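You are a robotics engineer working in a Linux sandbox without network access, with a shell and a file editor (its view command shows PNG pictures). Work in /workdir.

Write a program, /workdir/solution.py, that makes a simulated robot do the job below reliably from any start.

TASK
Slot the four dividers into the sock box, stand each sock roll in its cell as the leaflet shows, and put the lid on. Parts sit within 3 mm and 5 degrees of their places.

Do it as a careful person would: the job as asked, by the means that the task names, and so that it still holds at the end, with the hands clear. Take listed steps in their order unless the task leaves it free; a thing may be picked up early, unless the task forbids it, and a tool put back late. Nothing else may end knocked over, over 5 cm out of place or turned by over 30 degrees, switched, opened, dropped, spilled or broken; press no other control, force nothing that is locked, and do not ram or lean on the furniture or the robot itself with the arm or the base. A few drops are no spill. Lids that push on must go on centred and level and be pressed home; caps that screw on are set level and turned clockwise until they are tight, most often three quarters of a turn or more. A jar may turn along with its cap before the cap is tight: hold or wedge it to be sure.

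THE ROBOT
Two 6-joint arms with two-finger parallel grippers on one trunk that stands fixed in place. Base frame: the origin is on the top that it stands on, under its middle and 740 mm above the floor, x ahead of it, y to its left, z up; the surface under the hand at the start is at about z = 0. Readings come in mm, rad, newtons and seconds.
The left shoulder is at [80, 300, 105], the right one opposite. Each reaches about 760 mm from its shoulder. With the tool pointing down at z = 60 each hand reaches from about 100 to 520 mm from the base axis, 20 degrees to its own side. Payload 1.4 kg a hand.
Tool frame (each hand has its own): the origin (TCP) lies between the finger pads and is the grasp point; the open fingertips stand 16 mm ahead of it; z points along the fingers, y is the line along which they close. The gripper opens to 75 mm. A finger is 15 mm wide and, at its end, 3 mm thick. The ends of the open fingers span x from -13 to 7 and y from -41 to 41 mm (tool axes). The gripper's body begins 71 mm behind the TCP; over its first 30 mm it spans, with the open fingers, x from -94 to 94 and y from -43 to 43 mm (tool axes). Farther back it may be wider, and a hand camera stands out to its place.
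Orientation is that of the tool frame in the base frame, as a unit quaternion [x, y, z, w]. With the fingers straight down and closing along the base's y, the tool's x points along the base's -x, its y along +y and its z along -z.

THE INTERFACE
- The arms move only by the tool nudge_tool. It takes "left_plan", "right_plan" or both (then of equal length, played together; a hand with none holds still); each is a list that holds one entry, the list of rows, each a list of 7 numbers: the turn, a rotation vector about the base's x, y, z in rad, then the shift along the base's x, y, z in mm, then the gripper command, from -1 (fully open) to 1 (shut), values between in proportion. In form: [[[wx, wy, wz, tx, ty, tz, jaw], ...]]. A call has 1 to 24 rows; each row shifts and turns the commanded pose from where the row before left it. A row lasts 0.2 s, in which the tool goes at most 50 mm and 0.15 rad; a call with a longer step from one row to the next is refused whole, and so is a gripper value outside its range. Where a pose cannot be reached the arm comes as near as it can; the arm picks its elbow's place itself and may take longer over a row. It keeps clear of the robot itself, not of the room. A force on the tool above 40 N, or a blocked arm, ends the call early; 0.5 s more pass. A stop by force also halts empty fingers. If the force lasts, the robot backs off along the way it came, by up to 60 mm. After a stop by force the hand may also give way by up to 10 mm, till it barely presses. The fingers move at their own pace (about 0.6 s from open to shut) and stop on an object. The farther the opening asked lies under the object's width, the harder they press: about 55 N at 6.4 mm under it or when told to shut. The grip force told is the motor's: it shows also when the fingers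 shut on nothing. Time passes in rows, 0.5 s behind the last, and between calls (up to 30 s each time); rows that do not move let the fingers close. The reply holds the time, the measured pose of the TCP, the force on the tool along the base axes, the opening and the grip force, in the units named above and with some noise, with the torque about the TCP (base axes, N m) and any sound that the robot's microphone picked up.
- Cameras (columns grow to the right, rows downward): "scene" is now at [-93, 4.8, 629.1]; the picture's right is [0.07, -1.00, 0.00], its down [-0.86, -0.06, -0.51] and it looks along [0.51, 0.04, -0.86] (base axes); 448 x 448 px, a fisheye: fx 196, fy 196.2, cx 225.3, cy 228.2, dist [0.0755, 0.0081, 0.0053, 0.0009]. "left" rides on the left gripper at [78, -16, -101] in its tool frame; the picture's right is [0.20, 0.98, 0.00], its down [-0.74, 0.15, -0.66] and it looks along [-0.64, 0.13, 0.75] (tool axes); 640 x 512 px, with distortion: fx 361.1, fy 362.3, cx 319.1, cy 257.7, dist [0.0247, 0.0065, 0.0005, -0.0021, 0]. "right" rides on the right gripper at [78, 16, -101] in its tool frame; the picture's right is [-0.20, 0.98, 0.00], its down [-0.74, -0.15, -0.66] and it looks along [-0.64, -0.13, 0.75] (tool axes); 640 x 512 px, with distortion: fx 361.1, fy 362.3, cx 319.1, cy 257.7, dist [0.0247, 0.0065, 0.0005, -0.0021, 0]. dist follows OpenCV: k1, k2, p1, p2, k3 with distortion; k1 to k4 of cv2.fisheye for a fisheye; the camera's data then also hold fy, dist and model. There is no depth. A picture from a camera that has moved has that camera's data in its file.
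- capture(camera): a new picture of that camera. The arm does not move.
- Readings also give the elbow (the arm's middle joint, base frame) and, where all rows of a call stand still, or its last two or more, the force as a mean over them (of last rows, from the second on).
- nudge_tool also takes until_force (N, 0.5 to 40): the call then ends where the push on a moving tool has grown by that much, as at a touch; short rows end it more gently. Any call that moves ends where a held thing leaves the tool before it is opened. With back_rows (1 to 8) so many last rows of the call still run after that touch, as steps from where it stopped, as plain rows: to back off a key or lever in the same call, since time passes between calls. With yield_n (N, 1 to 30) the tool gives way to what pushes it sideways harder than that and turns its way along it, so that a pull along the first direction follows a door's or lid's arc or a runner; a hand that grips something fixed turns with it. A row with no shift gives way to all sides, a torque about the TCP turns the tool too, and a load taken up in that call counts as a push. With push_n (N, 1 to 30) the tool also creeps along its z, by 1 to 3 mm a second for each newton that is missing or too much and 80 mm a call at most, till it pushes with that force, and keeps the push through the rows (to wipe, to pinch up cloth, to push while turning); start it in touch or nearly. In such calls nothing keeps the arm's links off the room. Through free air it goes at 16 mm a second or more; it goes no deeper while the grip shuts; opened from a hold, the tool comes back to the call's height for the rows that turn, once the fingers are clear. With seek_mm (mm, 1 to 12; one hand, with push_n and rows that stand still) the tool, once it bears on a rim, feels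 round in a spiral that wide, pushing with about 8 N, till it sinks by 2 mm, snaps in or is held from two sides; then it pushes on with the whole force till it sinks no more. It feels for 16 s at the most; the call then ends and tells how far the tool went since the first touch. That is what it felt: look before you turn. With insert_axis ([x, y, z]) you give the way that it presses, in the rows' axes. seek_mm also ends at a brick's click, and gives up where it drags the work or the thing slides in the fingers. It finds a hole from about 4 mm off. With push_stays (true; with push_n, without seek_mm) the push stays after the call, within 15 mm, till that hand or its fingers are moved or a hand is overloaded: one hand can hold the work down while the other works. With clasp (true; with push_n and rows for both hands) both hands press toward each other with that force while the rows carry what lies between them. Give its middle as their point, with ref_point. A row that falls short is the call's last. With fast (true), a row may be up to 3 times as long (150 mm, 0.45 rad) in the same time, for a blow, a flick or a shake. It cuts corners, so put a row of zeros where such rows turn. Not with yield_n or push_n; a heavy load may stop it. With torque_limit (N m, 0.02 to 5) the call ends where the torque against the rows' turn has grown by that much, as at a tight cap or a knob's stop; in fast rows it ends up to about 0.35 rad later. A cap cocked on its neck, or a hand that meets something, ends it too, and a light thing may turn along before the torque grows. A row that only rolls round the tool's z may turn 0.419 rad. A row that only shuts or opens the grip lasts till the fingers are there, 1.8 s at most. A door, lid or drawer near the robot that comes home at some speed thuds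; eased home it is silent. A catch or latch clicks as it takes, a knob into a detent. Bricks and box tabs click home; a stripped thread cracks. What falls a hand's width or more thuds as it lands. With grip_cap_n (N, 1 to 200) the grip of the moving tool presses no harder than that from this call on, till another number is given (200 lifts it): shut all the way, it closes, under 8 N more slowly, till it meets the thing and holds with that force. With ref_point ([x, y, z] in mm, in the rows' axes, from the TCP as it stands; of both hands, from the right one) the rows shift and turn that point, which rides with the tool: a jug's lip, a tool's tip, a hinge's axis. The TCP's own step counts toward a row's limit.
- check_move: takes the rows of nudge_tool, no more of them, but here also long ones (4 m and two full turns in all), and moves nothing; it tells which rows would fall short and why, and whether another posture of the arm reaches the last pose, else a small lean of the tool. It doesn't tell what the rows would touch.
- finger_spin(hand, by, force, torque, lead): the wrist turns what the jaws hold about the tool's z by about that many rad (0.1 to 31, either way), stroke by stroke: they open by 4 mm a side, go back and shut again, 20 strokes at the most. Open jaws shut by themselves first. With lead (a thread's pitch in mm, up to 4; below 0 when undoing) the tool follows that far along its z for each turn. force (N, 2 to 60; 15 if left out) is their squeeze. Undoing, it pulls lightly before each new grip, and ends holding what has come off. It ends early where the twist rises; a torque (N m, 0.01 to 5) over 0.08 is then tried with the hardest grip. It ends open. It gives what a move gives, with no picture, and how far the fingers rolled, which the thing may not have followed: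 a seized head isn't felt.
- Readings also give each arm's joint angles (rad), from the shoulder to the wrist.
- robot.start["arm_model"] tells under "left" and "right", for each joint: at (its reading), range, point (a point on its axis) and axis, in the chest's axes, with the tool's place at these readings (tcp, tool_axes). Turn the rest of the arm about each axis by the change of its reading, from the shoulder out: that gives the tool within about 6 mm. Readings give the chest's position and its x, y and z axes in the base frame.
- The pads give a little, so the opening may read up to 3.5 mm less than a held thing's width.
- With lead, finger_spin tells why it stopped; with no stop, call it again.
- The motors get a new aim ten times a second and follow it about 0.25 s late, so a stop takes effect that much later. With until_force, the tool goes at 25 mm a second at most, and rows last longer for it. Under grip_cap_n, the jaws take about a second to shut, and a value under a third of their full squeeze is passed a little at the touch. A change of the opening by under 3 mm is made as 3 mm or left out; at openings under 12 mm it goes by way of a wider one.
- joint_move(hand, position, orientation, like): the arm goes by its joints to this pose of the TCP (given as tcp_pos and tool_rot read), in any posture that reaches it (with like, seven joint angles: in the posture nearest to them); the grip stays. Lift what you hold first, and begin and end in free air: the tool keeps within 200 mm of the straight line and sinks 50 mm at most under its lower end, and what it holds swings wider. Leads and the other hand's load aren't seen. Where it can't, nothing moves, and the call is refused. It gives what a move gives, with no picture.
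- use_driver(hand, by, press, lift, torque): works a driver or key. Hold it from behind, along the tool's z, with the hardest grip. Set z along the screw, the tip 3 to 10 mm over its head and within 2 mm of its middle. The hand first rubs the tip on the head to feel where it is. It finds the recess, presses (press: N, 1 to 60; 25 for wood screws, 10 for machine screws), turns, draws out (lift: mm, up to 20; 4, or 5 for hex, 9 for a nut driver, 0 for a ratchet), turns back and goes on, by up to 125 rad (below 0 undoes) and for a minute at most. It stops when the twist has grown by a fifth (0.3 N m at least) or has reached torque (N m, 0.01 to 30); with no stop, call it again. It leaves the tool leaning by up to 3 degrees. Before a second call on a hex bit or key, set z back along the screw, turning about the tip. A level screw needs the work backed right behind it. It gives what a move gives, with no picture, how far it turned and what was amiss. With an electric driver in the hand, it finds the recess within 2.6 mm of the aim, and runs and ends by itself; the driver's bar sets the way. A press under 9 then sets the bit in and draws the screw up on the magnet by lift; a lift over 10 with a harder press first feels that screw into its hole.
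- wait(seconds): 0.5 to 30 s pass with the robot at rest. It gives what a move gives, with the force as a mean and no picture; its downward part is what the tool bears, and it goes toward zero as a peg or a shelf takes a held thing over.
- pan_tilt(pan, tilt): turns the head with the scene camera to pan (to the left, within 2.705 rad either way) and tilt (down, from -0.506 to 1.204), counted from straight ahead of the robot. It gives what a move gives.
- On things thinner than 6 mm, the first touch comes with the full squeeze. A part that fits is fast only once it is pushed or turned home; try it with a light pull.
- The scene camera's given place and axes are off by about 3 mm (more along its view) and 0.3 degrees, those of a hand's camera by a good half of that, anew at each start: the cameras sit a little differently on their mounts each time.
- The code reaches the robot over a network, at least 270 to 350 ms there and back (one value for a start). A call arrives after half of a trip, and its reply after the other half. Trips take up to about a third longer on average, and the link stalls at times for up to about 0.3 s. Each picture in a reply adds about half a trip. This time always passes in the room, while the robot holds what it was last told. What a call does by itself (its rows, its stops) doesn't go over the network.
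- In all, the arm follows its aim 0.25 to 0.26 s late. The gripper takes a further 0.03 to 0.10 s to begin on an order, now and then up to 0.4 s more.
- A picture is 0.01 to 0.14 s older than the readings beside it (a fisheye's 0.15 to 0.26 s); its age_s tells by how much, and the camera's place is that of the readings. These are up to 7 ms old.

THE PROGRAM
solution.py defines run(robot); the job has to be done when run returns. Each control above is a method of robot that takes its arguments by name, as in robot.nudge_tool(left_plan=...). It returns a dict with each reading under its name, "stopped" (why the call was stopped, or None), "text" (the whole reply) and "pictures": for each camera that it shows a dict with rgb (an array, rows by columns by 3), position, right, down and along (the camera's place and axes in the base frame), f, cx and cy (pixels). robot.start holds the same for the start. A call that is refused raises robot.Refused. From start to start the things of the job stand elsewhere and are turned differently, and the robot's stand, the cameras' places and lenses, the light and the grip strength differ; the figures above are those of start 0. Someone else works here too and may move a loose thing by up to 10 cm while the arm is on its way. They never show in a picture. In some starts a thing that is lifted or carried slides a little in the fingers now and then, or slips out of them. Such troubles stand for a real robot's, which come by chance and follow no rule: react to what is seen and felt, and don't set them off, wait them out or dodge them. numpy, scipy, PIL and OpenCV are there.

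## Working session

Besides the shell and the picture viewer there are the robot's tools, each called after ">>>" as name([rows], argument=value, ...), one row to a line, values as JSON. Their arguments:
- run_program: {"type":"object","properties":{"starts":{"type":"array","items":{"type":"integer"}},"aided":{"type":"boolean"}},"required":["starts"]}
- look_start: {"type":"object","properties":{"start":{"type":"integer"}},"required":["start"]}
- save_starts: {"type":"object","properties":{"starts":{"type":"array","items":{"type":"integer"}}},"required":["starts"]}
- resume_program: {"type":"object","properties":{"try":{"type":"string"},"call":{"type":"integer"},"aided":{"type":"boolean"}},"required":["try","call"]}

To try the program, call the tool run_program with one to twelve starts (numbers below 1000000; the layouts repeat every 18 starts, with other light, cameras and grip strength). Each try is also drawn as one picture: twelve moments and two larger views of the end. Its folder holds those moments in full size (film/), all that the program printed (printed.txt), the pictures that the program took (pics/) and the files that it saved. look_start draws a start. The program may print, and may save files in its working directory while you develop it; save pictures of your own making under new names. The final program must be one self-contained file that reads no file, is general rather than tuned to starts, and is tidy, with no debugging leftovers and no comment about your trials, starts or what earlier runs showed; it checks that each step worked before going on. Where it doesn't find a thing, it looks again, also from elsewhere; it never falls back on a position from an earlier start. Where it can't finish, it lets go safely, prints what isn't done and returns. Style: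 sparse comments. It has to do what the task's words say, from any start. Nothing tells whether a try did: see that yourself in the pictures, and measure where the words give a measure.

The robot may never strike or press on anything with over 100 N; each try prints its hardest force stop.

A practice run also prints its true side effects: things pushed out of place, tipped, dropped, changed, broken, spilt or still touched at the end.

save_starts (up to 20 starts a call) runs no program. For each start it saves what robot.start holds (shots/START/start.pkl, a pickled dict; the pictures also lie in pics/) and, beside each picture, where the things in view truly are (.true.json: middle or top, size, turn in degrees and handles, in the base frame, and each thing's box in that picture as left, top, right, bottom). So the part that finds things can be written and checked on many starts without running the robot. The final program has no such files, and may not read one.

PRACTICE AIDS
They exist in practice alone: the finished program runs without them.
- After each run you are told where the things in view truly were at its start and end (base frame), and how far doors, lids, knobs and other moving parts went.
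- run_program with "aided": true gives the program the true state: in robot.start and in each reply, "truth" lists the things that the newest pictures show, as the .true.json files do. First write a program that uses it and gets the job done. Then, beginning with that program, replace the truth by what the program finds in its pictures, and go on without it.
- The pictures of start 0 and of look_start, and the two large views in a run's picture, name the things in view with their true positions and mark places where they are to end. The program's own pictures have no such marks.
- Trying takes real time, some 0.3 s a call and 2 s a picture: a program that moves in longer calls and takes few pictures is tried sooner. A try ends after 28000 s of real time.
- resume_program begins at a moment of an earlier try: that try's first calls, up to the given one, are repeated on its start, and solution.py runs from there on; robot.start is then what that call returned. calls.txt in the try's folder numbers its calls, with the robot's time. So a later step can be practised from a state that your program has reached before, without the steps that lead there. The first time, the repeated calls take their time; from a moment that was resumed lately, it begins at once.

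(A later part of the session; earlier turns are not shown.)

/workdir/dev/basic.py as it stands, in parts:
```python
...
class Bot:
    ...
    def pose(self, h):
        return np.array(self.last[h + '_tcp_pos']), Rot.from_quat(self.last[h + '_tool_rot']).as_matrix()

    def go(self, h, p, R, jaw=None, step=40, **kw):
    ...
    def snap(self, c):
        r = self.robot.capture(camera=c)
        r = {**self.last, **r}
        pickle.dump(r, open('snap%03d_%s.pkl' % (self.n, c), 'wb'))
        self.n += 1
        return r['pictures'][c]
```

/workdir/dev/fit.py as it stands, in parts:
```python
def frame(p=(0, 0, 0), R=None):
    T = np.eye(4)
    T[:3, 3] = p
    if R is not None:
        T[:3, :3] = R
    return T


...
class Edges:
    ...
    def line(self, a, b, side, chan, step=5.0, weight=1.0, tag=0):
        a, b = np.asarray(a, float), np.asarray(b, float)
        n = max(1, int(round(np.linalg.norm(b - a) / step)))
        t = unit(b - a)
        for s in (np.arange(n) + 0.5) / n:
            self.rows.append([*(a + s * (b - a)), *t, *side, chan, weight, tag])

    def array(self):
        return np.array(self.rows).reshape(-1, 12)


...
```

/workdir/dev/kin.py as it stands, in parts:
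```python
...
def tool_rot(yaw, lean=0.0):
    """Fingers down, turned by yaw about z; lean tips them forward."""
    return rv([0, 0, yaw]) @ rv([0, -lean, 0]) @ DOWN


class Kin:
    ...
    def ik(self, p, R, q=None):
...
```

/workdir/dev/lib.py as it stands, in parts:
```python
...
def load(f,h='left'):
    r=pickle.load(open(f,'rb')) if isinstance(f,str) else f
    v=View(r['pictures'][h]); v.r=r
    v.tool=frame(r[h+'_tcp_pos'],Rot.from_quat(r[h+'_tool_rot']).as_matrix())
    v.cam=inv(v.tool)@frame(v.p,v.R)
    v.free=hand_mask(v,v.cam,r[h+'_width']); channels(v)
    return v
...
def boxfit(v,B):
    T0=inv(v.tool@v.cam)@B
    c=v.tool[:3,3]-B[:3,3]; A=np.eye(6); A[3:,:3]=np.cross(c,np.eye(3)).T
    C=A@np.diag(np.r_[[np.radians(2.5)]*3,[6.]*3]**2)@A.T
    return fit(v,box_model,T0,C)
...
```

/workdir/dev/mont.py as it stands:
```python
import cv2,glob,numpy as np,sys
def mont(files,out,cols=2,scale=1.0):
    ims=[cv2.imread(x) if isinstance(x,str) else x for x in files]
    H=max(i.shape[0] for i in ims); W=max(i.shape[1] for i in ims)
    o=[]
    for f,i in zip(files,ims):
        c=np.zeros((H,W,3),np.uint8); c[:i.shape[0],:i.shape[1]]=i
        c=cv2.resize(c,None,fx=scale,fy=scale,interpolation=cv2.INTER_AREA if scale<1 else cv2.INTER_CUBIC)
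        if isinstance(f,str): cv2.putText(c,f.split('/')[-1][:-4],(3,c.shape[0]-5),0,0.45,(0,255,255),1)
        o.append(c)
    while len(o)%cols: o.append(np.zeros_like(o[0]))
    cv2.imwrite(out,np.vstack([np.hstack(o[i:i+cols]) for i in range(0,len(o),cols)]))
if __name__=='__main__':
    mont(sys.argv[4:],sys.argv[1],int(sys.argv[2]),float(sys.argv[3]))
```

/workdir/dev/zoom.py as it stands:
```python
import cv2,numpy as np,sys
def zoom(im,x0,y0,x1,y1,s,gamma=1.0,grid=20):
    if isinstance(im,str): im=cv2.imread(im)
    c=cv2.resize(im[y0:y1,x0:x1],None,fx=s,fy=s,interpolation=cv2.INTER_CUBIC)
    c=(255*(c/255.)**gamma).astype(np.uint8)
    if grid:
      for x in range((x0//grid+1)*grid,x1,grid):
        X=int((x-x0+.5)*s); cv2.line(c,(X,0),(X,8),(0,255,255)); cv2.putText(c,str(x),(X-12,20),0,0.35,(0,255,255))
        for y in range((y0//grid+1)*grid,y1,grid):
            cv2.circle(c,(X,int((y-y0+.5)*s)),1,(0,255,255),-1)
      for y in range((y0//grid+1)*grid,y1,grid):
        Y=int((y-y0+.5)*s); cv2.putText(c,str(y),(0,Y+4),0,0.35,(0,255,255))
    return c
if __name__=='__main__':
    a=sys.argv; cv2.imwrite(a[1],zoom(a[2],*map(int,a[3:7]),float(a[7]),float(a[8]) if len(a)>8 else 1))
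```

```bash
cd /workdir; cat > dev/t9.py <<'EOF'
exec(open('/workdir/dev/lib.py').read())
rows=[]
for run,st,by,sel in (('006_start3',3,180,(0,2,12)),('006_start10',10,280,(0,2)),('005_start2',2,280,(0,1,8)),('004_start1',1,80,(5,6))):
    B=frame([325,by,0]); fs=sorted(glob.glob(f'/workdir/runs/{run}/snap*left*'))
    for i in sel:
        v=load(fs[i]); F=boxfit(v,B); E=F['E']; row=[]
        for k,a in ((0,1),(0,-1),(1,1),(1,-1)):
            im=np.full((110,340,3),255,np.uint8)
            for tag,col in ((1,(255,0,0)),(2,(0,160,0)),(3,(0,0,255))):
                m=F['vis']&(E[:,11]==tag)&(abs(E[:,3+k])<0.5)&(E[:,k]*a>0)
                if m.sum()<4: continue
                s=np.arange(-14,14.1,0.25); at=F['uv'][m][:,None]+s[None,:,None]*F['n'][m][:,None]
                val=map_coordinates(v.lum,[at[...,1],at[...,0]],order=1).mean(0); val-=val[56]
                cv2.polylines(im,[np.c_[170+s*12,55-val*110].astype(np.int32)],False,col)
            cv2.line(im,(170,0),(170,110),(0,0,0)); cv2.rectangle(im,(0,0),(339,109),(150,150,150)); row.append(im)
        rows.append(np.hstack(row))
cv2.imwrite('/workdir/pics/a.png',np.vstack(rows))
EOF
python3 dev/t9.py
```

```text
(no output)
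```

View /workdir/pics/a.png

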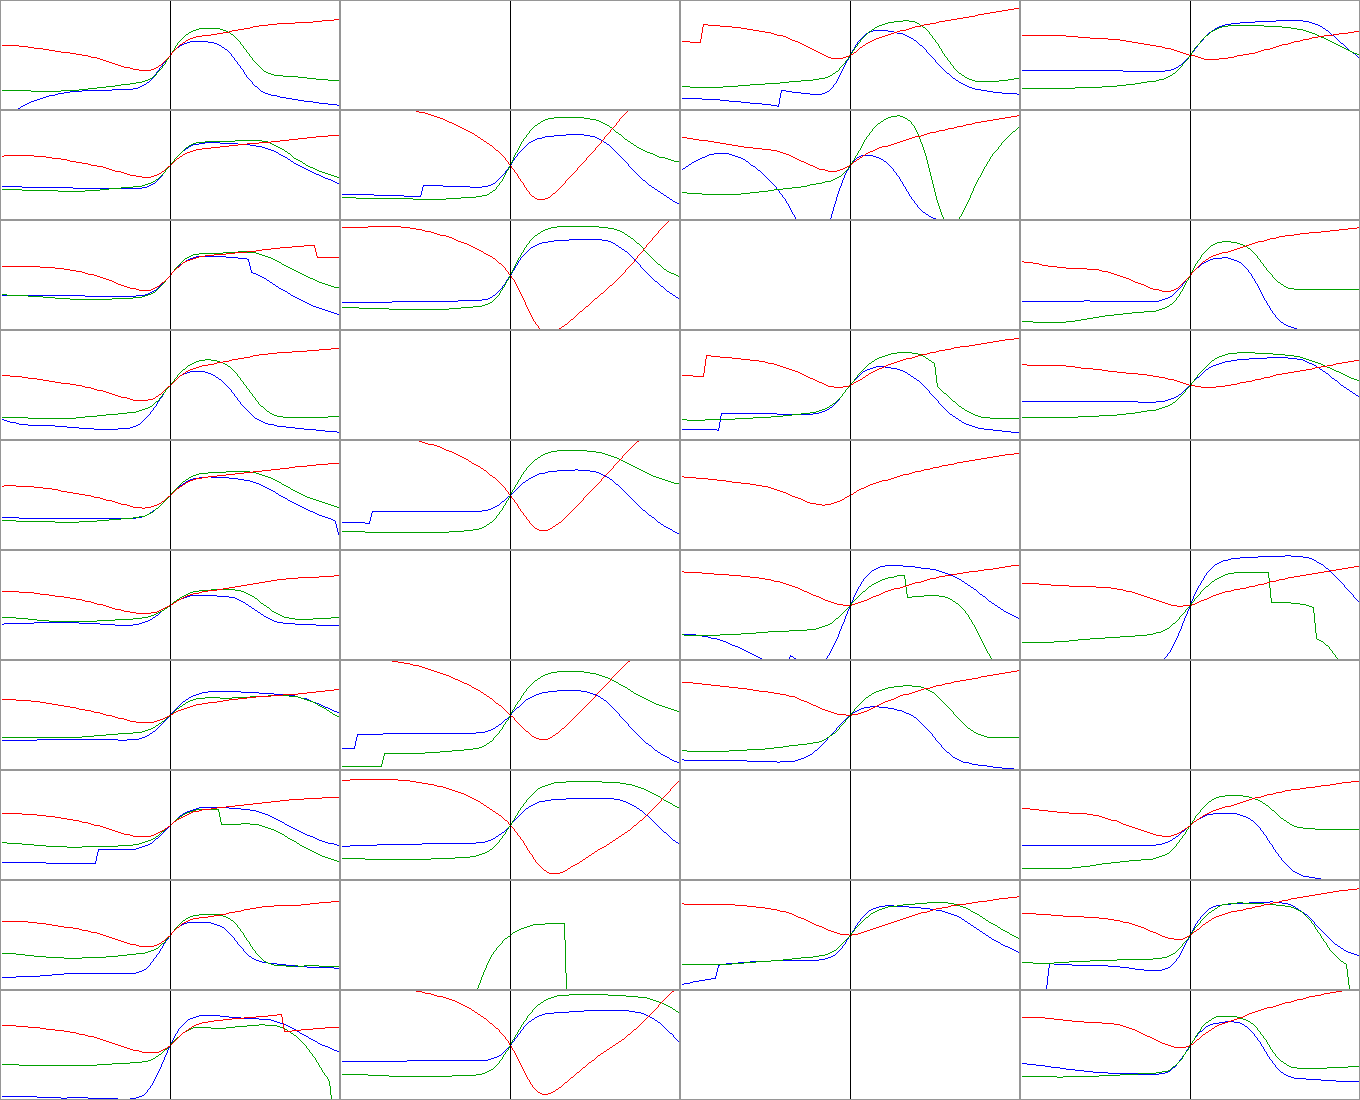

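```bash
cd /workdir && cat > dev/ex4.py <<'EOF'
def run(robot):
    b = Bot(robot)
    D = np.radians
    h = 'left'
    K = b.kin[h]
    def lag(tag):
        q = np.array(b.last['left_joint angles'])[[0, 1, 3, 4, 5, 6]]
        p, R = b.pose(h)
        print('   ', tag, 'lag', (1000 * (K.ik(*b.cmd[h], q)[0] - K.ik(p, R, q)[0])).round().astype(int), (p - b.cmd[h][0]).round(1), b.last['left_wrist_force'], b.last['left_wrist_torque'], b.last['left_width'], b.last['left_grip_force'])
    def still(n, **kw):
        b.last = robot.nudge_tool(left_plan=[[[0, 0, 0, 0, 0, 0, b.jaw[h]]] * n], **kw); lag('still %d' % n)
    def things(name):
        print([(t['centre'], t['yaw'], t['tilt'], t['size']) for t in b.last['truth'] if name in t['name']])
    b.go(h, [296, 390, 130], tool_rot(D(90)), jaw=0.4); lag('go')
    for n in (1, 1, 3, 6, 10): still(n)
    b.go(h, [296, 390, 85], tool_rot(D(90))); lag('go'); still(3); b.snap(h)
    b.go(h, [296, 390, 50], tool_rot(D(90)), step=15); lag('go'); b.snap(h)
    b.jaw[h] = 1; still(3); b.snap(h); still(1)
    b.go(h, [296, 390, 150], tool_rot(D(90)), step=20); lag('go'); b.snap(h); things('long')
    b.go(h, [300, 250, 150], tool_rot(D(0))); b.go(h, [288, 80, 140], tool_rot(D(-90))); lag('go'); still(3); b.snap(h); things('long'); b.snap('scene'); b.snap('right')
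    b.go(h, [288, 100, 110], tool_rot(D(-90)), until_force=5); lag('touch'); print(b.last['text'][:400]); still(3); b.snap(h); things('long'); things('sock box')
    b.go(h, [288, 100, 140], tool_rot(D(-90))); lag('up'); still(3)
EOF
cat dev/kin.py dev/basic.py dev/ex4.py > solution.py
```

```text
(no output)
```

>>> run_program(starts=[1], aided=true)

```text
start 1: the program ran to its end; ended at 38 s after 27 calls; force stops 0; side effects: sockbox long is still touched; picture: runs/007_start1/film.png
truly, at the start (base frame, mm): long divider middle [324.0, 433.0, 24.0], turned -89.0 degrees; short divider middle [194.0, 390.0, 32.0], turned -90.0 degrees; long divider middle [296.0, 390.0, 32.0], turned -90.0 degrees; short divider middle [228.0, 390.0, 32.0], turned -90.0 degrees; black sock roll middle [116.0, -93.0, 32.0], turned 47.0 degrees; grey sock roll middle [119.0, 73.0, 32.0], turned 40.0 degrees; white sock roll middle [563.0, -268.0, 32.0], turned 83.0 degrees; blue sock roll middle [194.0, -439.0, 32.0], turned -82.0 degrees; green sock roll middle [276.0, -404.0, 32.0], turned 30.0 degrees; teal sock roll middle [507.0, 100.0, 32.0], turned 170.0 degrees; red sock roll middle [455.0, -216.0, 32.0], turned -162.0 degrees; yellow sock roll middle [357.0, -210.0, 32.0], turned 72.0 degrees; pink sock roll middle [349.0, -117.0, 32.0], turned -59.0 degrees; sock box lid middle [481.0, 429.0, 18.0], turned -91.0 degrees; sock box middle [325.0, 80.0, 40.0], turned -90.0 degrees; leaflet middle [678.0, 22.0, 133.0], turned -90.0 degrees
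truly, at the end (base frame, mm): long divider middle [324.0, 433.0, 24.0], turned -89.0 degrees; short divider middle [194.0, 390.0, 32.0], turned -90.0 degrees; long divider middle [289.0, 79.0, 146.0], turned 90.0 degrees; short divider middle [228.0, 390.0, 32.0], turned -90.0 degrees; black sock roll middle [116.0, -93.0, 32.0], turned 47.0 degrees; grey sock roll middle [119.0, 73.0, 32.0], turned 40.0 degrees; white sock roll middle [563.0, -268.0, 32.0], turned 83.0 degrees; blue sock roll middle [194.0, -439.0, 32.0], turned -82.0 degrees; green sock roll middle [276.0, -404.0, 32.0], turned 30.0 degrees; teal sock roll middle [507.0, 100.0, 32.0], turned 170.0 degrees; red sock roll middle [455.0, -216.0, 32.0], turned -162.0 degrees; yellow sock roll middle [357.0, -210.0, 32.0], turned 72.0 degrees; pink sock roll middle [349.0, -117.0, 32.0], turned -59.0 degrees; sock box lid middle [481.0, 429.0, 18.0], turned -91.0 degrees; sock box middle [325.0, 80.0, 40.0], turned -90.0 degrees; leaflet middle [678.0, 22.0, 133.0], turned -90.0 degrees
    still 3 lag [ 0  5 -2  2  5  2] [ 0.5 -0.7  0.9] [-3.0, -1.6, -0.4] [-0.04, -0.08, -0.03] 3.0 55.0
    still 1 lag [ 0  5 -2  2  5  2] [ 0.5 -0.7  0.9] [-2.7, -0.9, 0.0] [-0.03, -0.01, 0.0] 3.0 55.0
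left go [296. 390. 150.] err [ 3.7  2.  -1.6] [ 0.4 -0.7  0. ] margin 0.12 None [-1.4, -0.5, -2.2] [] t 21.8
    go lag [ 0 -2 -3 20  0  0] [ 3.7  2.  -1.6] [-1.4, -0.5, -2.2] [0.02, -0.04, 0.0] 3.0 55.3
[([324.0, 433.0, 24.0], -89.0, 0, [258.0, 4.0, 48.0]), ([299.0, 393.0, 129.0], -91.0, 1, [258.0, 4.0, 48.0])]
left go [300. 250. 150.] err [ 0.4 -3.1 -0.4] [-0.5 -0.1  1.3] margin 0.12 None [-4.2, 1.4, -4.3] [] t 25.7
left go [288.  80. 140.] err [-0.7 -2.  -0.4] [-0.5  0.2  1.6] margin 0.11 None [-3.6, 5.8, -3.4] [] t 29.3
    go lag [  1  -3   4   4   8 -27] [-0.7 -2.  -0.4] [-3.6, 5.8, -3.4] [-0.06, 0.02, 0.06] 3.0 54.6
    still 3 lag [  1  -4   5   2   8 -13] [-0.3 -1.9 -0.4] [-3.6, 4.8, -3.0] [-0.08, -0.02, 0.08] 3.0 55.1
[([324.0, 433.0, 24.0], -89.0, 0, [258.0, 4.0, 48.0]), ([290.0, 78.0, 120.0], 91.0, 1, [258.0, 4.0, 48.0])]
left go [288. 100. 110.] err [ -1.2 -20.6  26.8] [-0.4  0.2  0.5] margin 0.25 stopped in row 1 (left hand): the force on the tool changed by as much as was asked; the commanded pose now lies on the row's line, as far along as the tool got [-4.2, 5.9, -3.5] [] t 33.6
    touch lag [ -38  -58  181 -121    8  -47] [ -1.2 -20.6  26.8] [-4.2, 5.9, -3.5] [-0.05, 0.02, 0.02] 3.0 55.5
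t: 33.6
left_tcp_pos: [286.8, 79.4, 136.8]
left_tool_rot: [0.704, 0.71, -0.004, 0.001]
left_wrist_force: [-4.2, 5.9, -3.5]
left_wrist_torque: [-0.05, 0.02, 0.02]
left_width: 3.0
left_grip_force: 55.5
left_joint angles: [0.857, 0.295, 0.0, 1.436, 1.407, 1.564, -0.703]
left_elbow: [123.1, 227.2, 358.2]
right_tcp_pos: [399.7, -297.0, 130.6]
right_tool_rot: [0.004, 1.0, 0.004, 0.004]
right_wrist_force
    still 3 lag [ -37  -61  189 -125    8  -46] [ -0.5 -20.9  27.7] [-4.7, 5.2, -4.1] [-0.07, 0.03, 0.05] 3.0 54.6
[([324.0, 433.0, 24.0], -89.0, 0, [258.0, 4.0, 48.0]), ([289.0, 79.0, 118.0], 90.0, 1, [258.0, 4.0, 48.0])]
[([481.0, 429.0, 18.0], -91.0, 0, [274.0, 232.0, 35.0]), ([325.0, 80.0, 40.0], -90.0, 0, [274.0, 232.0, 80.0])]
left go [288. 100. 140.] err [  2.3 -23.8  25.5] [-1.3 -0.5  0.5] margin 0.13 None [-3.4, 5.0, -2.5] [] t 36.5
    up lag [ -37  -73  199 -104    8  -45] [  2.3 -23.8  25.5] [-3.4, 5.0, -2.5] [-0.06, 0.0, 0.01] 3.0 55.5
    still 3 lag [ -37  -73  201 -123    8  -46] [ -0.6 -20.7  26.3] [-3.9, 3.0, -3.2] [-0.07, 0.02, 0.03] 3.0 54.9
```

```bash
cd /workdir; d=$(ls -d runs/*/ | tail -1); f=($(ls $d/pics/*.png | grep -v 000_)); python3 dev/mont.py pics/a.png 3 0.75 ${f[@]}
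```

```text
(no output)
```

View /workdir/pics/a.png

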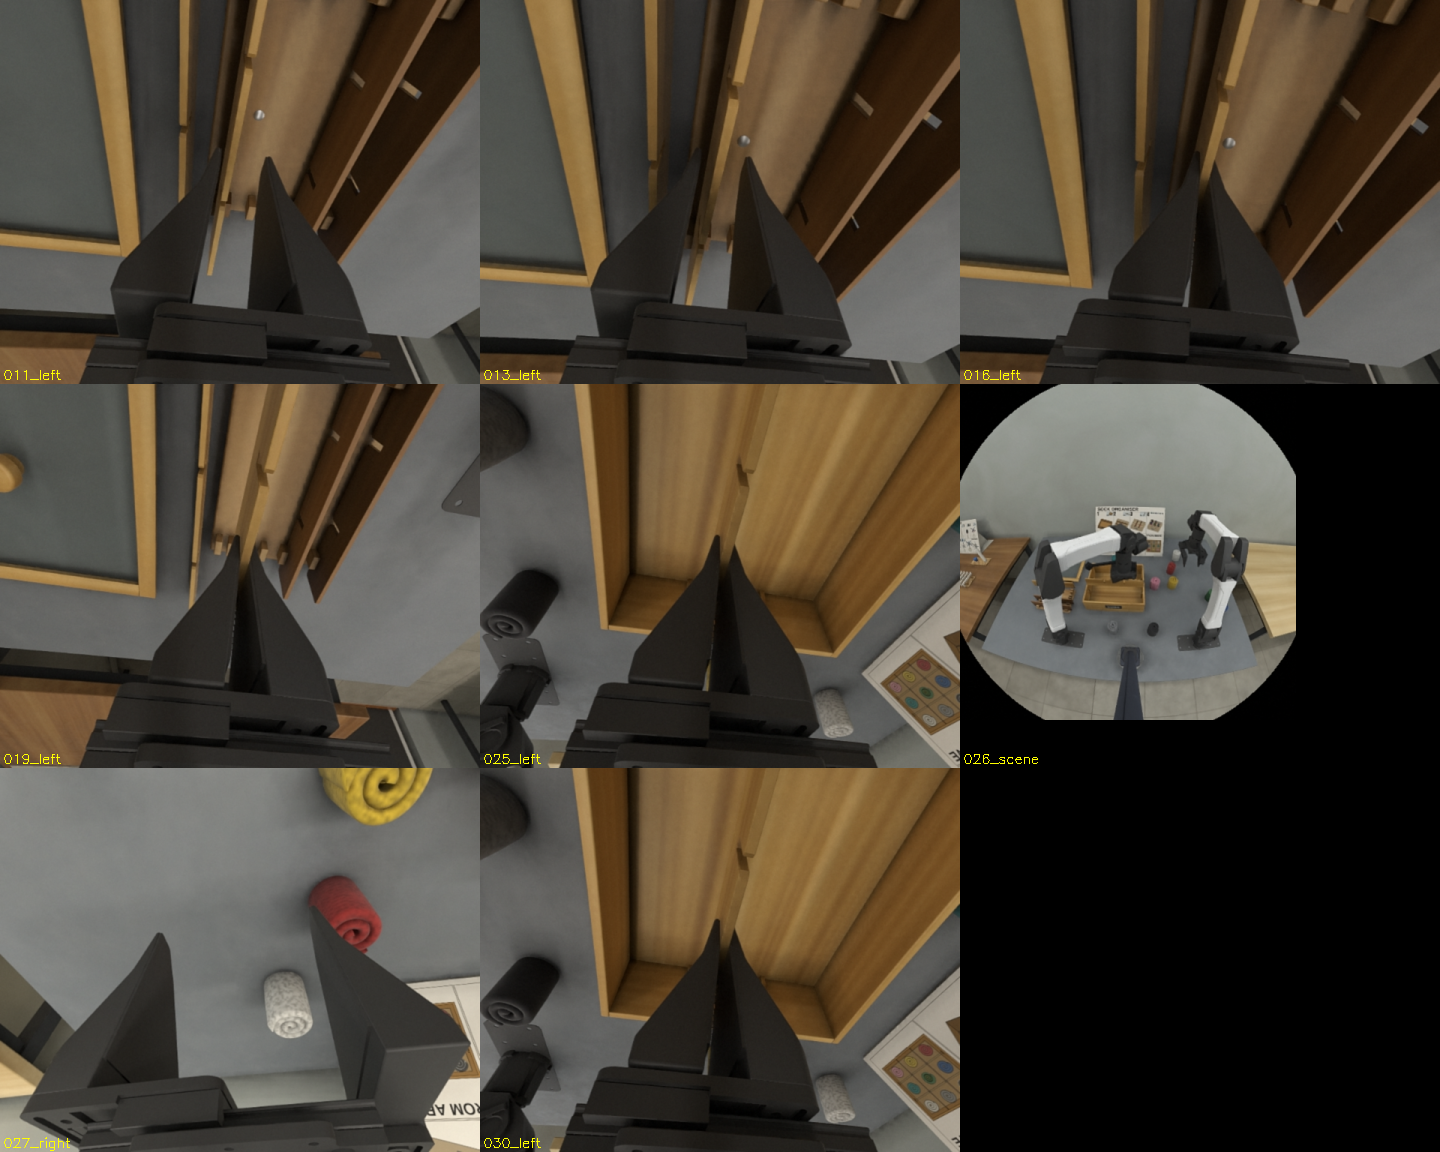

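```bash
cd /workdir; head -14 runs/007_start1/printed.txt; cat runs/007_start1/calls.txt | tr '\n' ';' | sed 's/nudge_tool/n/g'; python3 - <<'EOF'
import sys; sys.path.insert(0,'dev')
from zoom import zoom; from mont import mont
mont([zoom(f'runs/007_start1/pics/{n}_left.png',260,0,440,260,2.4,0.7) for n in ('016','019','025')],'pics/a.png',3)
EOF
```

```text
left go [296. 390. 130.] err [-2.3 -0.2 -0.3] [-0.2  0.3 -1.3] margin 0.20 None [4.1, 2.2, 1.3] [] t 3.3
    go lag [ 1 -1 -1 -5 -1 24] [-2.3 -0.2 -0.3] [4.1, 2.2, 1.3] [0.03, 0.08, -0.05] 22.3 0.1
    still 1 lag [ 3  1 -2 -3  1 14] [-1.9  0.   0. ] [3.7, 1.4, 1.3] [0.01, 0.04, -0.06] 22.3 0.1
    still 1 lag [ 3  1 -2 -3  1 14] [-1.9  0.   0. ] [4.0, 1.3, 0.9] [0.05, 0.07, -0.07] 22.3 0.0
    still 3 lag [ 3  1 -2 -3  1 15] [-2.  0.  0.] [3.6, 1.5, 0.3] [0.04, 0.04, -0.09] 22.3 0.0
    still 6 lag [ 3  1 -2 -3  1 15] [-2.  0.  0.] [2.8, 1.0, 0.6] [0.01, 0.04, -0.07] 22.3 0.1
    still 10 lag [ 3  1 -2 -3  1 15] [-2.  0.  0.] [2.4, 0.7, 0.7] [0.0, 0.03, -0.11] 22.3 0.0
left go [296. 390.  85.] err [-5.9 -1.7  2. ] [-0.5  0.8 -0.6] margin 0.38 None [-0.4, -0.4, 2.9] [] t 12.9
    go lag [  5   7  -1 -23   0  16] [-5.9 -1.7  2. ] [-0.4, -0.4, 2.9] [-0.01, 0.09, -0.1] 22.3 0.1
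    still 3 lag [ 6  8 -4 -4  2 17] [-2.7  0.2  1.1] [-0.3, -0.3, 2.3] [0.02, 0.06, -0.06] 22.3 0.0
left go [296. 390.  50.] err [-3.9 -0.7  1.6] [-0.2  0.4 -0.6] margin 0.52 None [-0.2, 0.3, 1.8] [] t 16.3
    go lag [  4   7  -1 -14   0  15] [-3.9 -0.7  1.6] [-0.2, 0.3, 1.8] [0.02, 0.05, -0.08] 22.3 0.0
    still 3 lag [ 0  5 -2  2  5  2] [ 0.5 -0.7  0.9] [-3.0, -1.6, -0.4] [-0.04, -0.08, -0.03] 3.0 55.0
    still 1 lag [ 0  5 -2  2  5  2] [ 0.5 -0.7  0.9] [-2.7, -0.9, 0.0] [-0.03, -0.01, 0.0] 3.0 55.0
1 3.3 s n;2 4.3 s n;3 5.4 s n;4 6.8 s n;5 8.8 s n;6 11.7 s n;7 12.9 s n;8 14.4 s n;9 14.7 s capture;10 16.3 s n;11 16.6 s capture;12 18.4 s n;13 18.7 s capture;14 19.9 s n;15 21.8 s n;16 22.1 s capture;17 25.7 s n;18 29.3 s n;19 30.8 s n;20 31.1 s capture;21 31.6 s capture;22 32.0 s capture;23 33.6 s n;24 35.1 s n;25 35.4 s capture;26 36.5 s n;27 38.0 s n;
```

View /workdir/pics/a.png

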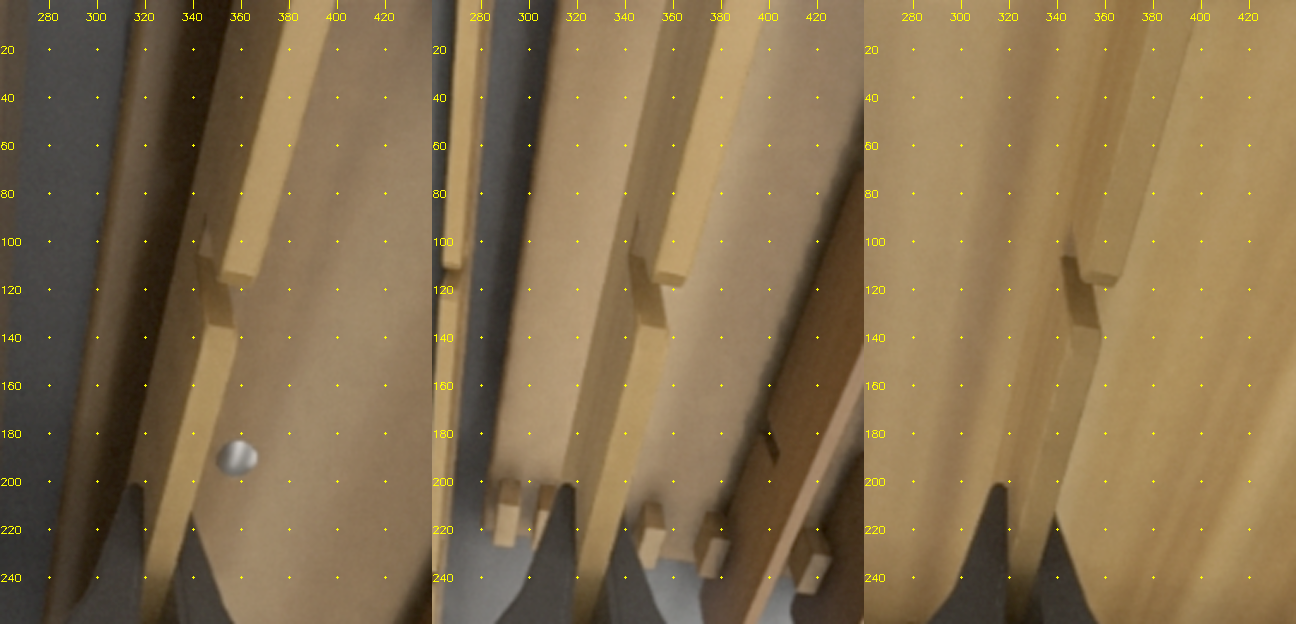

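```bash
cd /workdir && cat > dev/ex5.py <<'EOF'
def run(robot):
    b = Bot(robot); b.loud = False
    D = np.radians
    h = 'left'
    def still(n, h='left', **kw):
        b.last = robot.nudge_tool(**{h + '_plan': [[[0, 0, 0, 0, 0, 0, b.jaw[h]]] * n]}, **kw)
        print('still', b.last[h + '_tcp_pos'], b.last[h + '_wrist_force'], b.last[h + '_width'], b.last[h + '_grip_force'])
    def things(name):
        print([(t['centre'], t['yaw'], t['tilt'], t['size']) for t in b.last['truth'] if name in t['name']])
    R = tool_rot(D(-75), D(15))
    b.go(h, [250, 200, 160], tool_rot(D(-40), D(15)))
    b.go(h, [119, 103, 130], R); still(2); b.snap(h)
    b.go(h, [119, 73, 95], R); still(2); b.snap(h)
    b.go(h, [119, 73, 57], R); still(2); b.snap(h)
    for w in (54, 50, 47, 44, 41, 38):
        b.jaw[h] = 1 - w / 37.5; still(2)
    b.snap(h); things('grey')
    b.go(h, [119, 73, 160], R); still(2); b.snap(h); things('grey')
    b.go(h, [251, 80, 160], tool_rot(D(-45), D(15))); b.go(h, [251, 80, 64], tool_rot(D(-45), D(15))); still(2); b.snap(h); things('grey')
    b.jaw[h] = 1 - 58 / 37.5; still(2); b.snap(h); things('grey')
    b.go(h, [251, 80, 150], tool_rot(D(-45), D(15))); b.snap(h); things('grey')
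    b.go(h, [300, 250, 160], tool_rot(D(0), D(15)))
    R = tool_rot(D(0), D(15))
    b.go(h, [440, 429, 120], R, jaw=-0.3); still(2); b.snap(h)
    b.go(h, [481, 429, 70], R); still(2); b.snap(h)
    b.go(h, [481, 429, 34], R); still(2); b.snap(h)
    b.jaw[h] = 1; still(3); b.snap(h); things('lid')
    b.go(h, [481, 429, 130], R, step=20); still(3); b.snap(h); things('lid')
    b.go(h, [380, 280, 160], R, step=25); b.go(h, [325, 80, 160], R, step=25); still(3); b.snap(h); things('lid')
    b.go('right', [330, -270, 120], tool_rot(D(70), D(30))); b.go('right', [320, -190, 110], tool_rot(D(85), D(40))); still(2, 'right'); b.snap('right')
    b.go(h, [325, 80, 125], R, step=25); still(3); b.snap(h); b.snap('right'); things('lid')
    b.go(h, [325, 80, 102], R, step=8); still(3); b.snap(h); b.snap('right'); things('lid')
    b.jaw[h] = 0; still(3); things('lid')
    b.go(h, [300, 100, 170], R); b.snap('right'); things('lid')
EOF
cat dev/kin.py dev/basic.py dev/ex5.py > solution.py
```

```text
(no output)
```

>>> run_program(starts=[1], aided=true)

```text
start 1: the program ran to its end; ended at 75 s after 62 calls; force stops 0; side effects: none; picture: runs/008_start1/film.png
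truly, at the start (base frame, mm): long divider middle [324.0, 433.0, 24.0], turned -89.0 degrees; short divider middle [194.0, 390.0, 32.0], turned -90.0 degrees; long divider middle [296.0, 390.0, 32.0], turned -90.0 degrees; short divider middle [228.0, 390.0, 32.0], turned -90.0 degrees; black sock roll middle [116.0, -93.0, 32.0], turned 47.0 degrees; grey sock roll middle [119.0, 73.0, 32.0], turned 40.0 degrees; white sock roll middle [563.0, -268.0, 32.0], turned 83.0 degrees; blue sock roll middle [194.0, -439.0, 32.0], turned -82.0 degrees; green sock roll middle [276.0, -404.0, 32.0], turned 30.0 degrees; teal sock roll middle [507.0, 100.0, 32.0], turned 170.0 degrees; red sock roll middle [455.0, -216.0, 32.0], turned -162.0 degrees; yellow sock roll middle [357.0, -210.0, 32.0], turned 72.0 degrees; pink sock roll middle [349.0, -117.0, 32.0], turned -59.0 degrees; sock box lid middle [481.0, 429.0, 18.0], turned -91.0 degrees; sock box middle [325.0, 80.0, 40.0], turned -90.0 degrees; leaflet middle [678.0, 22.0, 133.0], turned -90.0 degrees
truly, at the end (base frame, mm): long divider middle [324.0, 433.0, 24.0], turned -89.0 degrees; short divider middle [194.0, 390.0, 32.0], turned -90.0 degrees; long divider middle [296.0, 390.0, 32.0], turned -90.0 degrees; short divider middle [228.0, 390.0, 32.0], turned -90.0 degrees; black sock roll middle [116.0, -93.0, 32.0], turned 47.0 degrees; grey sock roll middle [254.0, 84.0, 38.0], turned 70.0 degrees; white sock roll middle [563.0, -268.0, 32.0], turned 83.0 degrees; blue sock roll middle [194.0, -439.0, 32.0], turned -82.0 degrees; green sock roll middle [276.0, -404.0, 32.0], turned 30.0 degrees; teal sock roll middle [507.0, 100.0, 32.0], turned 170.0 degrees; red sock roll middle [455.0, -216.0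, 32.0], turned -162.0 degrees; yellow sock roll middle [357.0, -210.0, 32.0], turned 72.0 degrees; pink sock roll middle [349.0, -117.0, 32.0], turned -59.0 degrees; sock box lid middle [326.0, 85.0, 95.0], turned -91.0 degrees; sock box middle [325.0, 80.0, 40.0], turned -90.0 degrees; leaflet middle [678.0, 22.0, 133.0], turned -90.0 degrees
still [117.2, 104.0, 129.6] [0.3, -0.5, 2.4] 75.0 0.0
still [117.9, 73.9, 95.9] [1.5, 1.5, 2.0] 75.0 0.1
still [117.2, 75.0, 57.4] [0.4, -0.2, 2.2] 75.0 0.1
still [116.7, 75.2, 56.4] [1.2, -1.3, 0.6] 54.1 0.0
still [118.1, 74.3, 56.6] [-2.7, 3.7, -2.1] 49.9 0.0
still [118.1, 74.3, 56.6] [-0.8, 1.4, 0.4] 47.1 53.7
still [117.9, 74.3, 56.6] [-0.6, -0.6, 0.5] 47.1 32.6
still [117.8, 74.2, 56.6] [0.0, 0.4, 1.2] 47.1 54.5
still [117.8, 74.2, 56.6] [-0.3, 0.0, -0.1] 47.1 55.1
[([123.0, 75.0, 32.0], 41.0, 0, [48.0, 48.0, 64.0])]
still [119.5, 73.5, 158.9] [0.2, 4.5, -3.8] 47.1 54.5
[([124.0, 72.0, 134.0], 41.0, 0, [48.0, 48.0, 64.0])]
still [249.2, 83.9, 63.8] [0.1, 0.5, 1.8] 47.1 54.6
[([254.0, 84.0, 41.0], 70.0, 0, [48.0, 48.0, 64.0])]
still [251.3, 83.7, 63.9] [-0.2, 0.8, 2.1] 58.0 0.0
[([254.0, 84.0, 38.0], 70.0, 0, [48.0, 48.0, 64.0])]
[([254.0, 84.0, 38.0], 70.0, 0, [48.0, 48.0, 64.0])]
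still [440.2, 432.5, 119.7] [-7.0, -2.7, -3.4] 49.0 0.1
still [478.1, 430.6, 70.4] [-8.8, -2.5, -1.9] 49.0 0.0
still [478.7, 430.3, 35.3] [0.5, 0.0, 2.7] 49.0 0.0
still [478.7, 429.9, 35.0] [-3.3, 0.5, 3.1] 26.9 55.0
[([482.0, 430.0, 18.0], -91.0, 0, [274.0, 232.0, 35.0])]
still [480.5, 430.2, 128.4] [-10.3, -3.1, -5.9] 26.9 54.5
[([483.0, 430.0, 111.0], -91.0, 0, [274.0, 232.0, 35.0])]
still [323.7, 80.4, 159.4] [-4.7, 4.2, -5.7] 26.9 55.0
[([328.0, 83.0, 140.0], -91.0, 1, [274.0, 232.0, 35.0])]
still [318.9, -191.8, 109.8] [1.5, -1.6, 2.6] 75.0 0.0
still [321.6, 82.6, 122.9] [3.7, -3.9, 0.1] 26.9 55.1
[([325.0, 85.0, 103.0], -91.0, 2, [274.0, 232.0, 35.0])]
still [321.6, 83.3, 110.9] [-0.9, -1.1, 24.5] 26.9 55.1
[([326.0, 85.0, 95.0], -91.0, 1, [274.0, 232.0, 35.0])]
still [321.8, 82.3, 114.0] [-0.2, -0.9, -0.8] 38.0 0.1
[([326.0, 85.0, 95.0], -91.0, 1, [274.0, 232.0, 35.0])]
[([326.0, 85.0, 95.0], -91.0, 1, [274.0, 232.0, 35.0])]
```

```bash
cd /workdir; d=$(ls -d runs/*/ | tail -1); cat $d/printed.txt | head -32; f=($(ls $d/pics/*.png | grep -v 000_)); python3 dev/mont.py pics/a.png 4 0.55 ${f[@]:0:8};  python3 dev/mont.py pics/b.png 3 0.7 ${f[@]:10:12}
```

```text
still [117.2, 104.0, 129.6] [0.3, -0.5, 2.4] 75.0 0.0
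still [117.9, 73.9, 95.9] [1.5, 1.5, 2.0] 75.0 0.1
still [117.2, 75.0, 57.4] [0.4, -0.2, 2.2] 75.0 0.1
still [116.7, 75.2, 56.4] [1.2, -1.3, 0.6] 54.1 0.0
still [118.1, 74.3, 56.6] [-2.7, 3.7, -2.1] 49.9 0.0
still [118.1, 74.3, 56.6] [-0.8, 1.4, 0.4] 47.1 53.7
still [117.9, 74.3, 56.6] [-0.6, -0.6, 0.5] 47.1 32.6
still [117.8, 74.2, 56.6] [0.0, 0.4, 1.2] 47.1 54.5
still [117.8, 74.2, 56.6] [-0.3, 0.0, -0.1] 47.1 55.1
[([123.0, 75.0, 32.0], 41.0, 0, [48.0, 48.0, 64.0])]
still [119.5, 73.5, 158.9] [0.2, 4.5, -3.8] 47.1 54.5
[([124.0, 72.0, 134.0], 41.0, 0, [48.0, 48.0, 64.0])]
still [249.2, 83.9, 63.8] [0.1, 0.5, 1.8] 47.1 54.6
[([254.0, 84.0, 41.0], 70.0, 0, [48.0, 48.0, 64.0])]
still [251.3, 83.7, 63.9] [-0.2, 0.8, 2.1] 58.0 0.0
[([254.0, 84.0, 38.0], 70.0, 0, [48.0, 48.0, 64.0])]
[([254.0, 84.0, 38.0], 70.0, 0, [48.0, 48.0, 64.0])]
still [440.2, 432.5, 119.7] [-7.0, -2.7, -3.4] 49.0 0.1
still [478.1, 430.6, 70.4] [-8.8, -2.5, -1.9] 49.0 0.0
still [478.7, 430.3, 35.3] [0.5, 0.0, 2.7] 49.0 0.0
still [478.7, 429.9, 35.0] [-3.3, 0.5, 3.1] 26.9 55.0
[([482.0, 430.0, 18.0], -91.0, 0, [274.0, 232.0, 35.0])]
still [480.5, 430.2, 128.4] [-10.3, -3.1, -5.9] 26.9 54.5
[([483.0, 430.0, 111.0], -91.0, 0, [274.0, 232.0, 35.0])]
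still [323.7, 80.4, 159.4] [-4.7, 4.2, -5.7] 26.9 55.0
[([328.0, 83.0, 140.0], -91.0, 1, [274.0, 232.0, 35.0])]
still [318.9, -191.8, 109.8] [1.5, -1.6, 2.6] 75.0 0.0
still [321.6, 82.6, 122.9] [3.7, -3.9, 0.1] 26.9 55.1
[([325.0, 85.0, 103.0], -91.0, 2, [274.0, 232.0, 35.0])]
still [321.6, 83.3, 110.9] [-0.9, -1.1, 24.5] 26.9 55.1
[([326.0, 85.0, 95.0], -91.0, 1, [274.0, 232.0, 35.0])]
still [321.8, 82.3, 114.0] [-0.2, -0.9, -0.8] 38.0 0.1
```

View /workdir/pics/a.png

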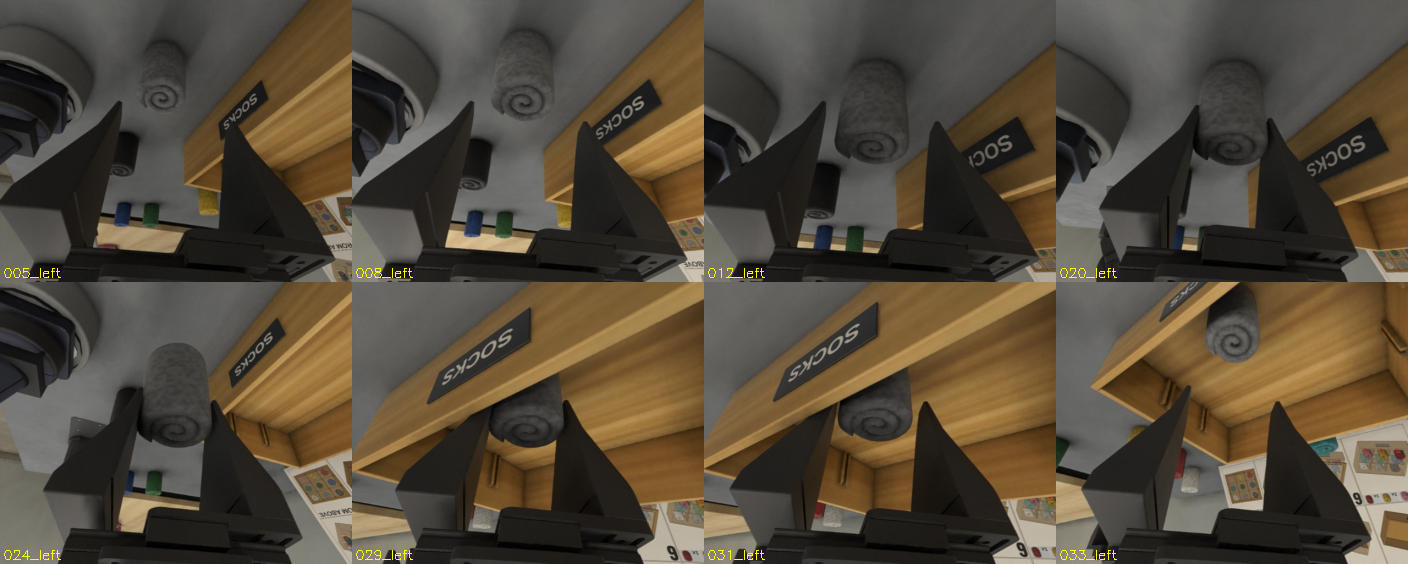

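View /workdir/pics/b.png

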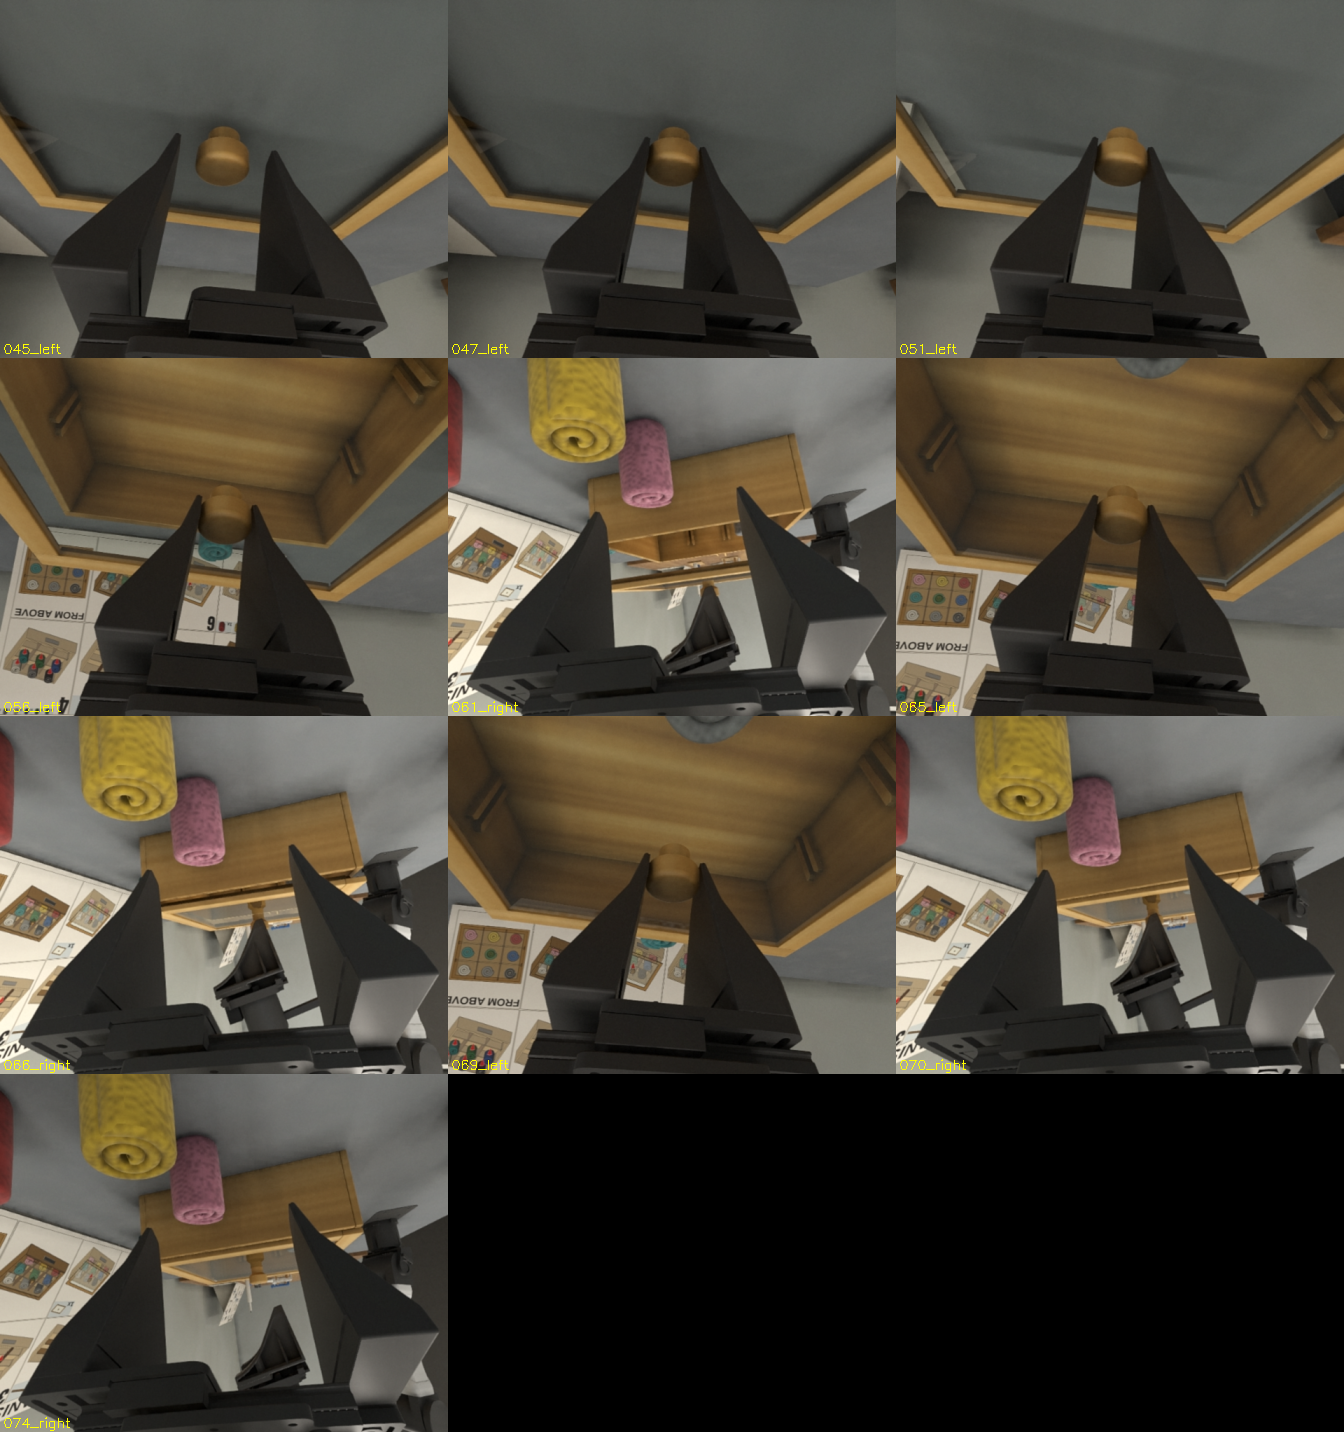

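```bash
cd /workdir; python3 - <<'EOF'
import sys; sys.path.insert(0,'dev')
from zoom import zoom; from mont import mont
d='runs/008_start1/pics/'
mont([zoom(d+'061_right.png',220,260,500,360,4.8,0.7),zoom(d+'066_right.png',210,200,490,300,4.8,0.7)],'pics/a.png',1)
mont([zoom(d+'012_left.png',220,90,400,310,3,0.6,0),zoom(d+'051_left.png',0,130,260,350,3,0.6,0)],'pics/b.png',2)
EOF
```

```text
(no output)
```

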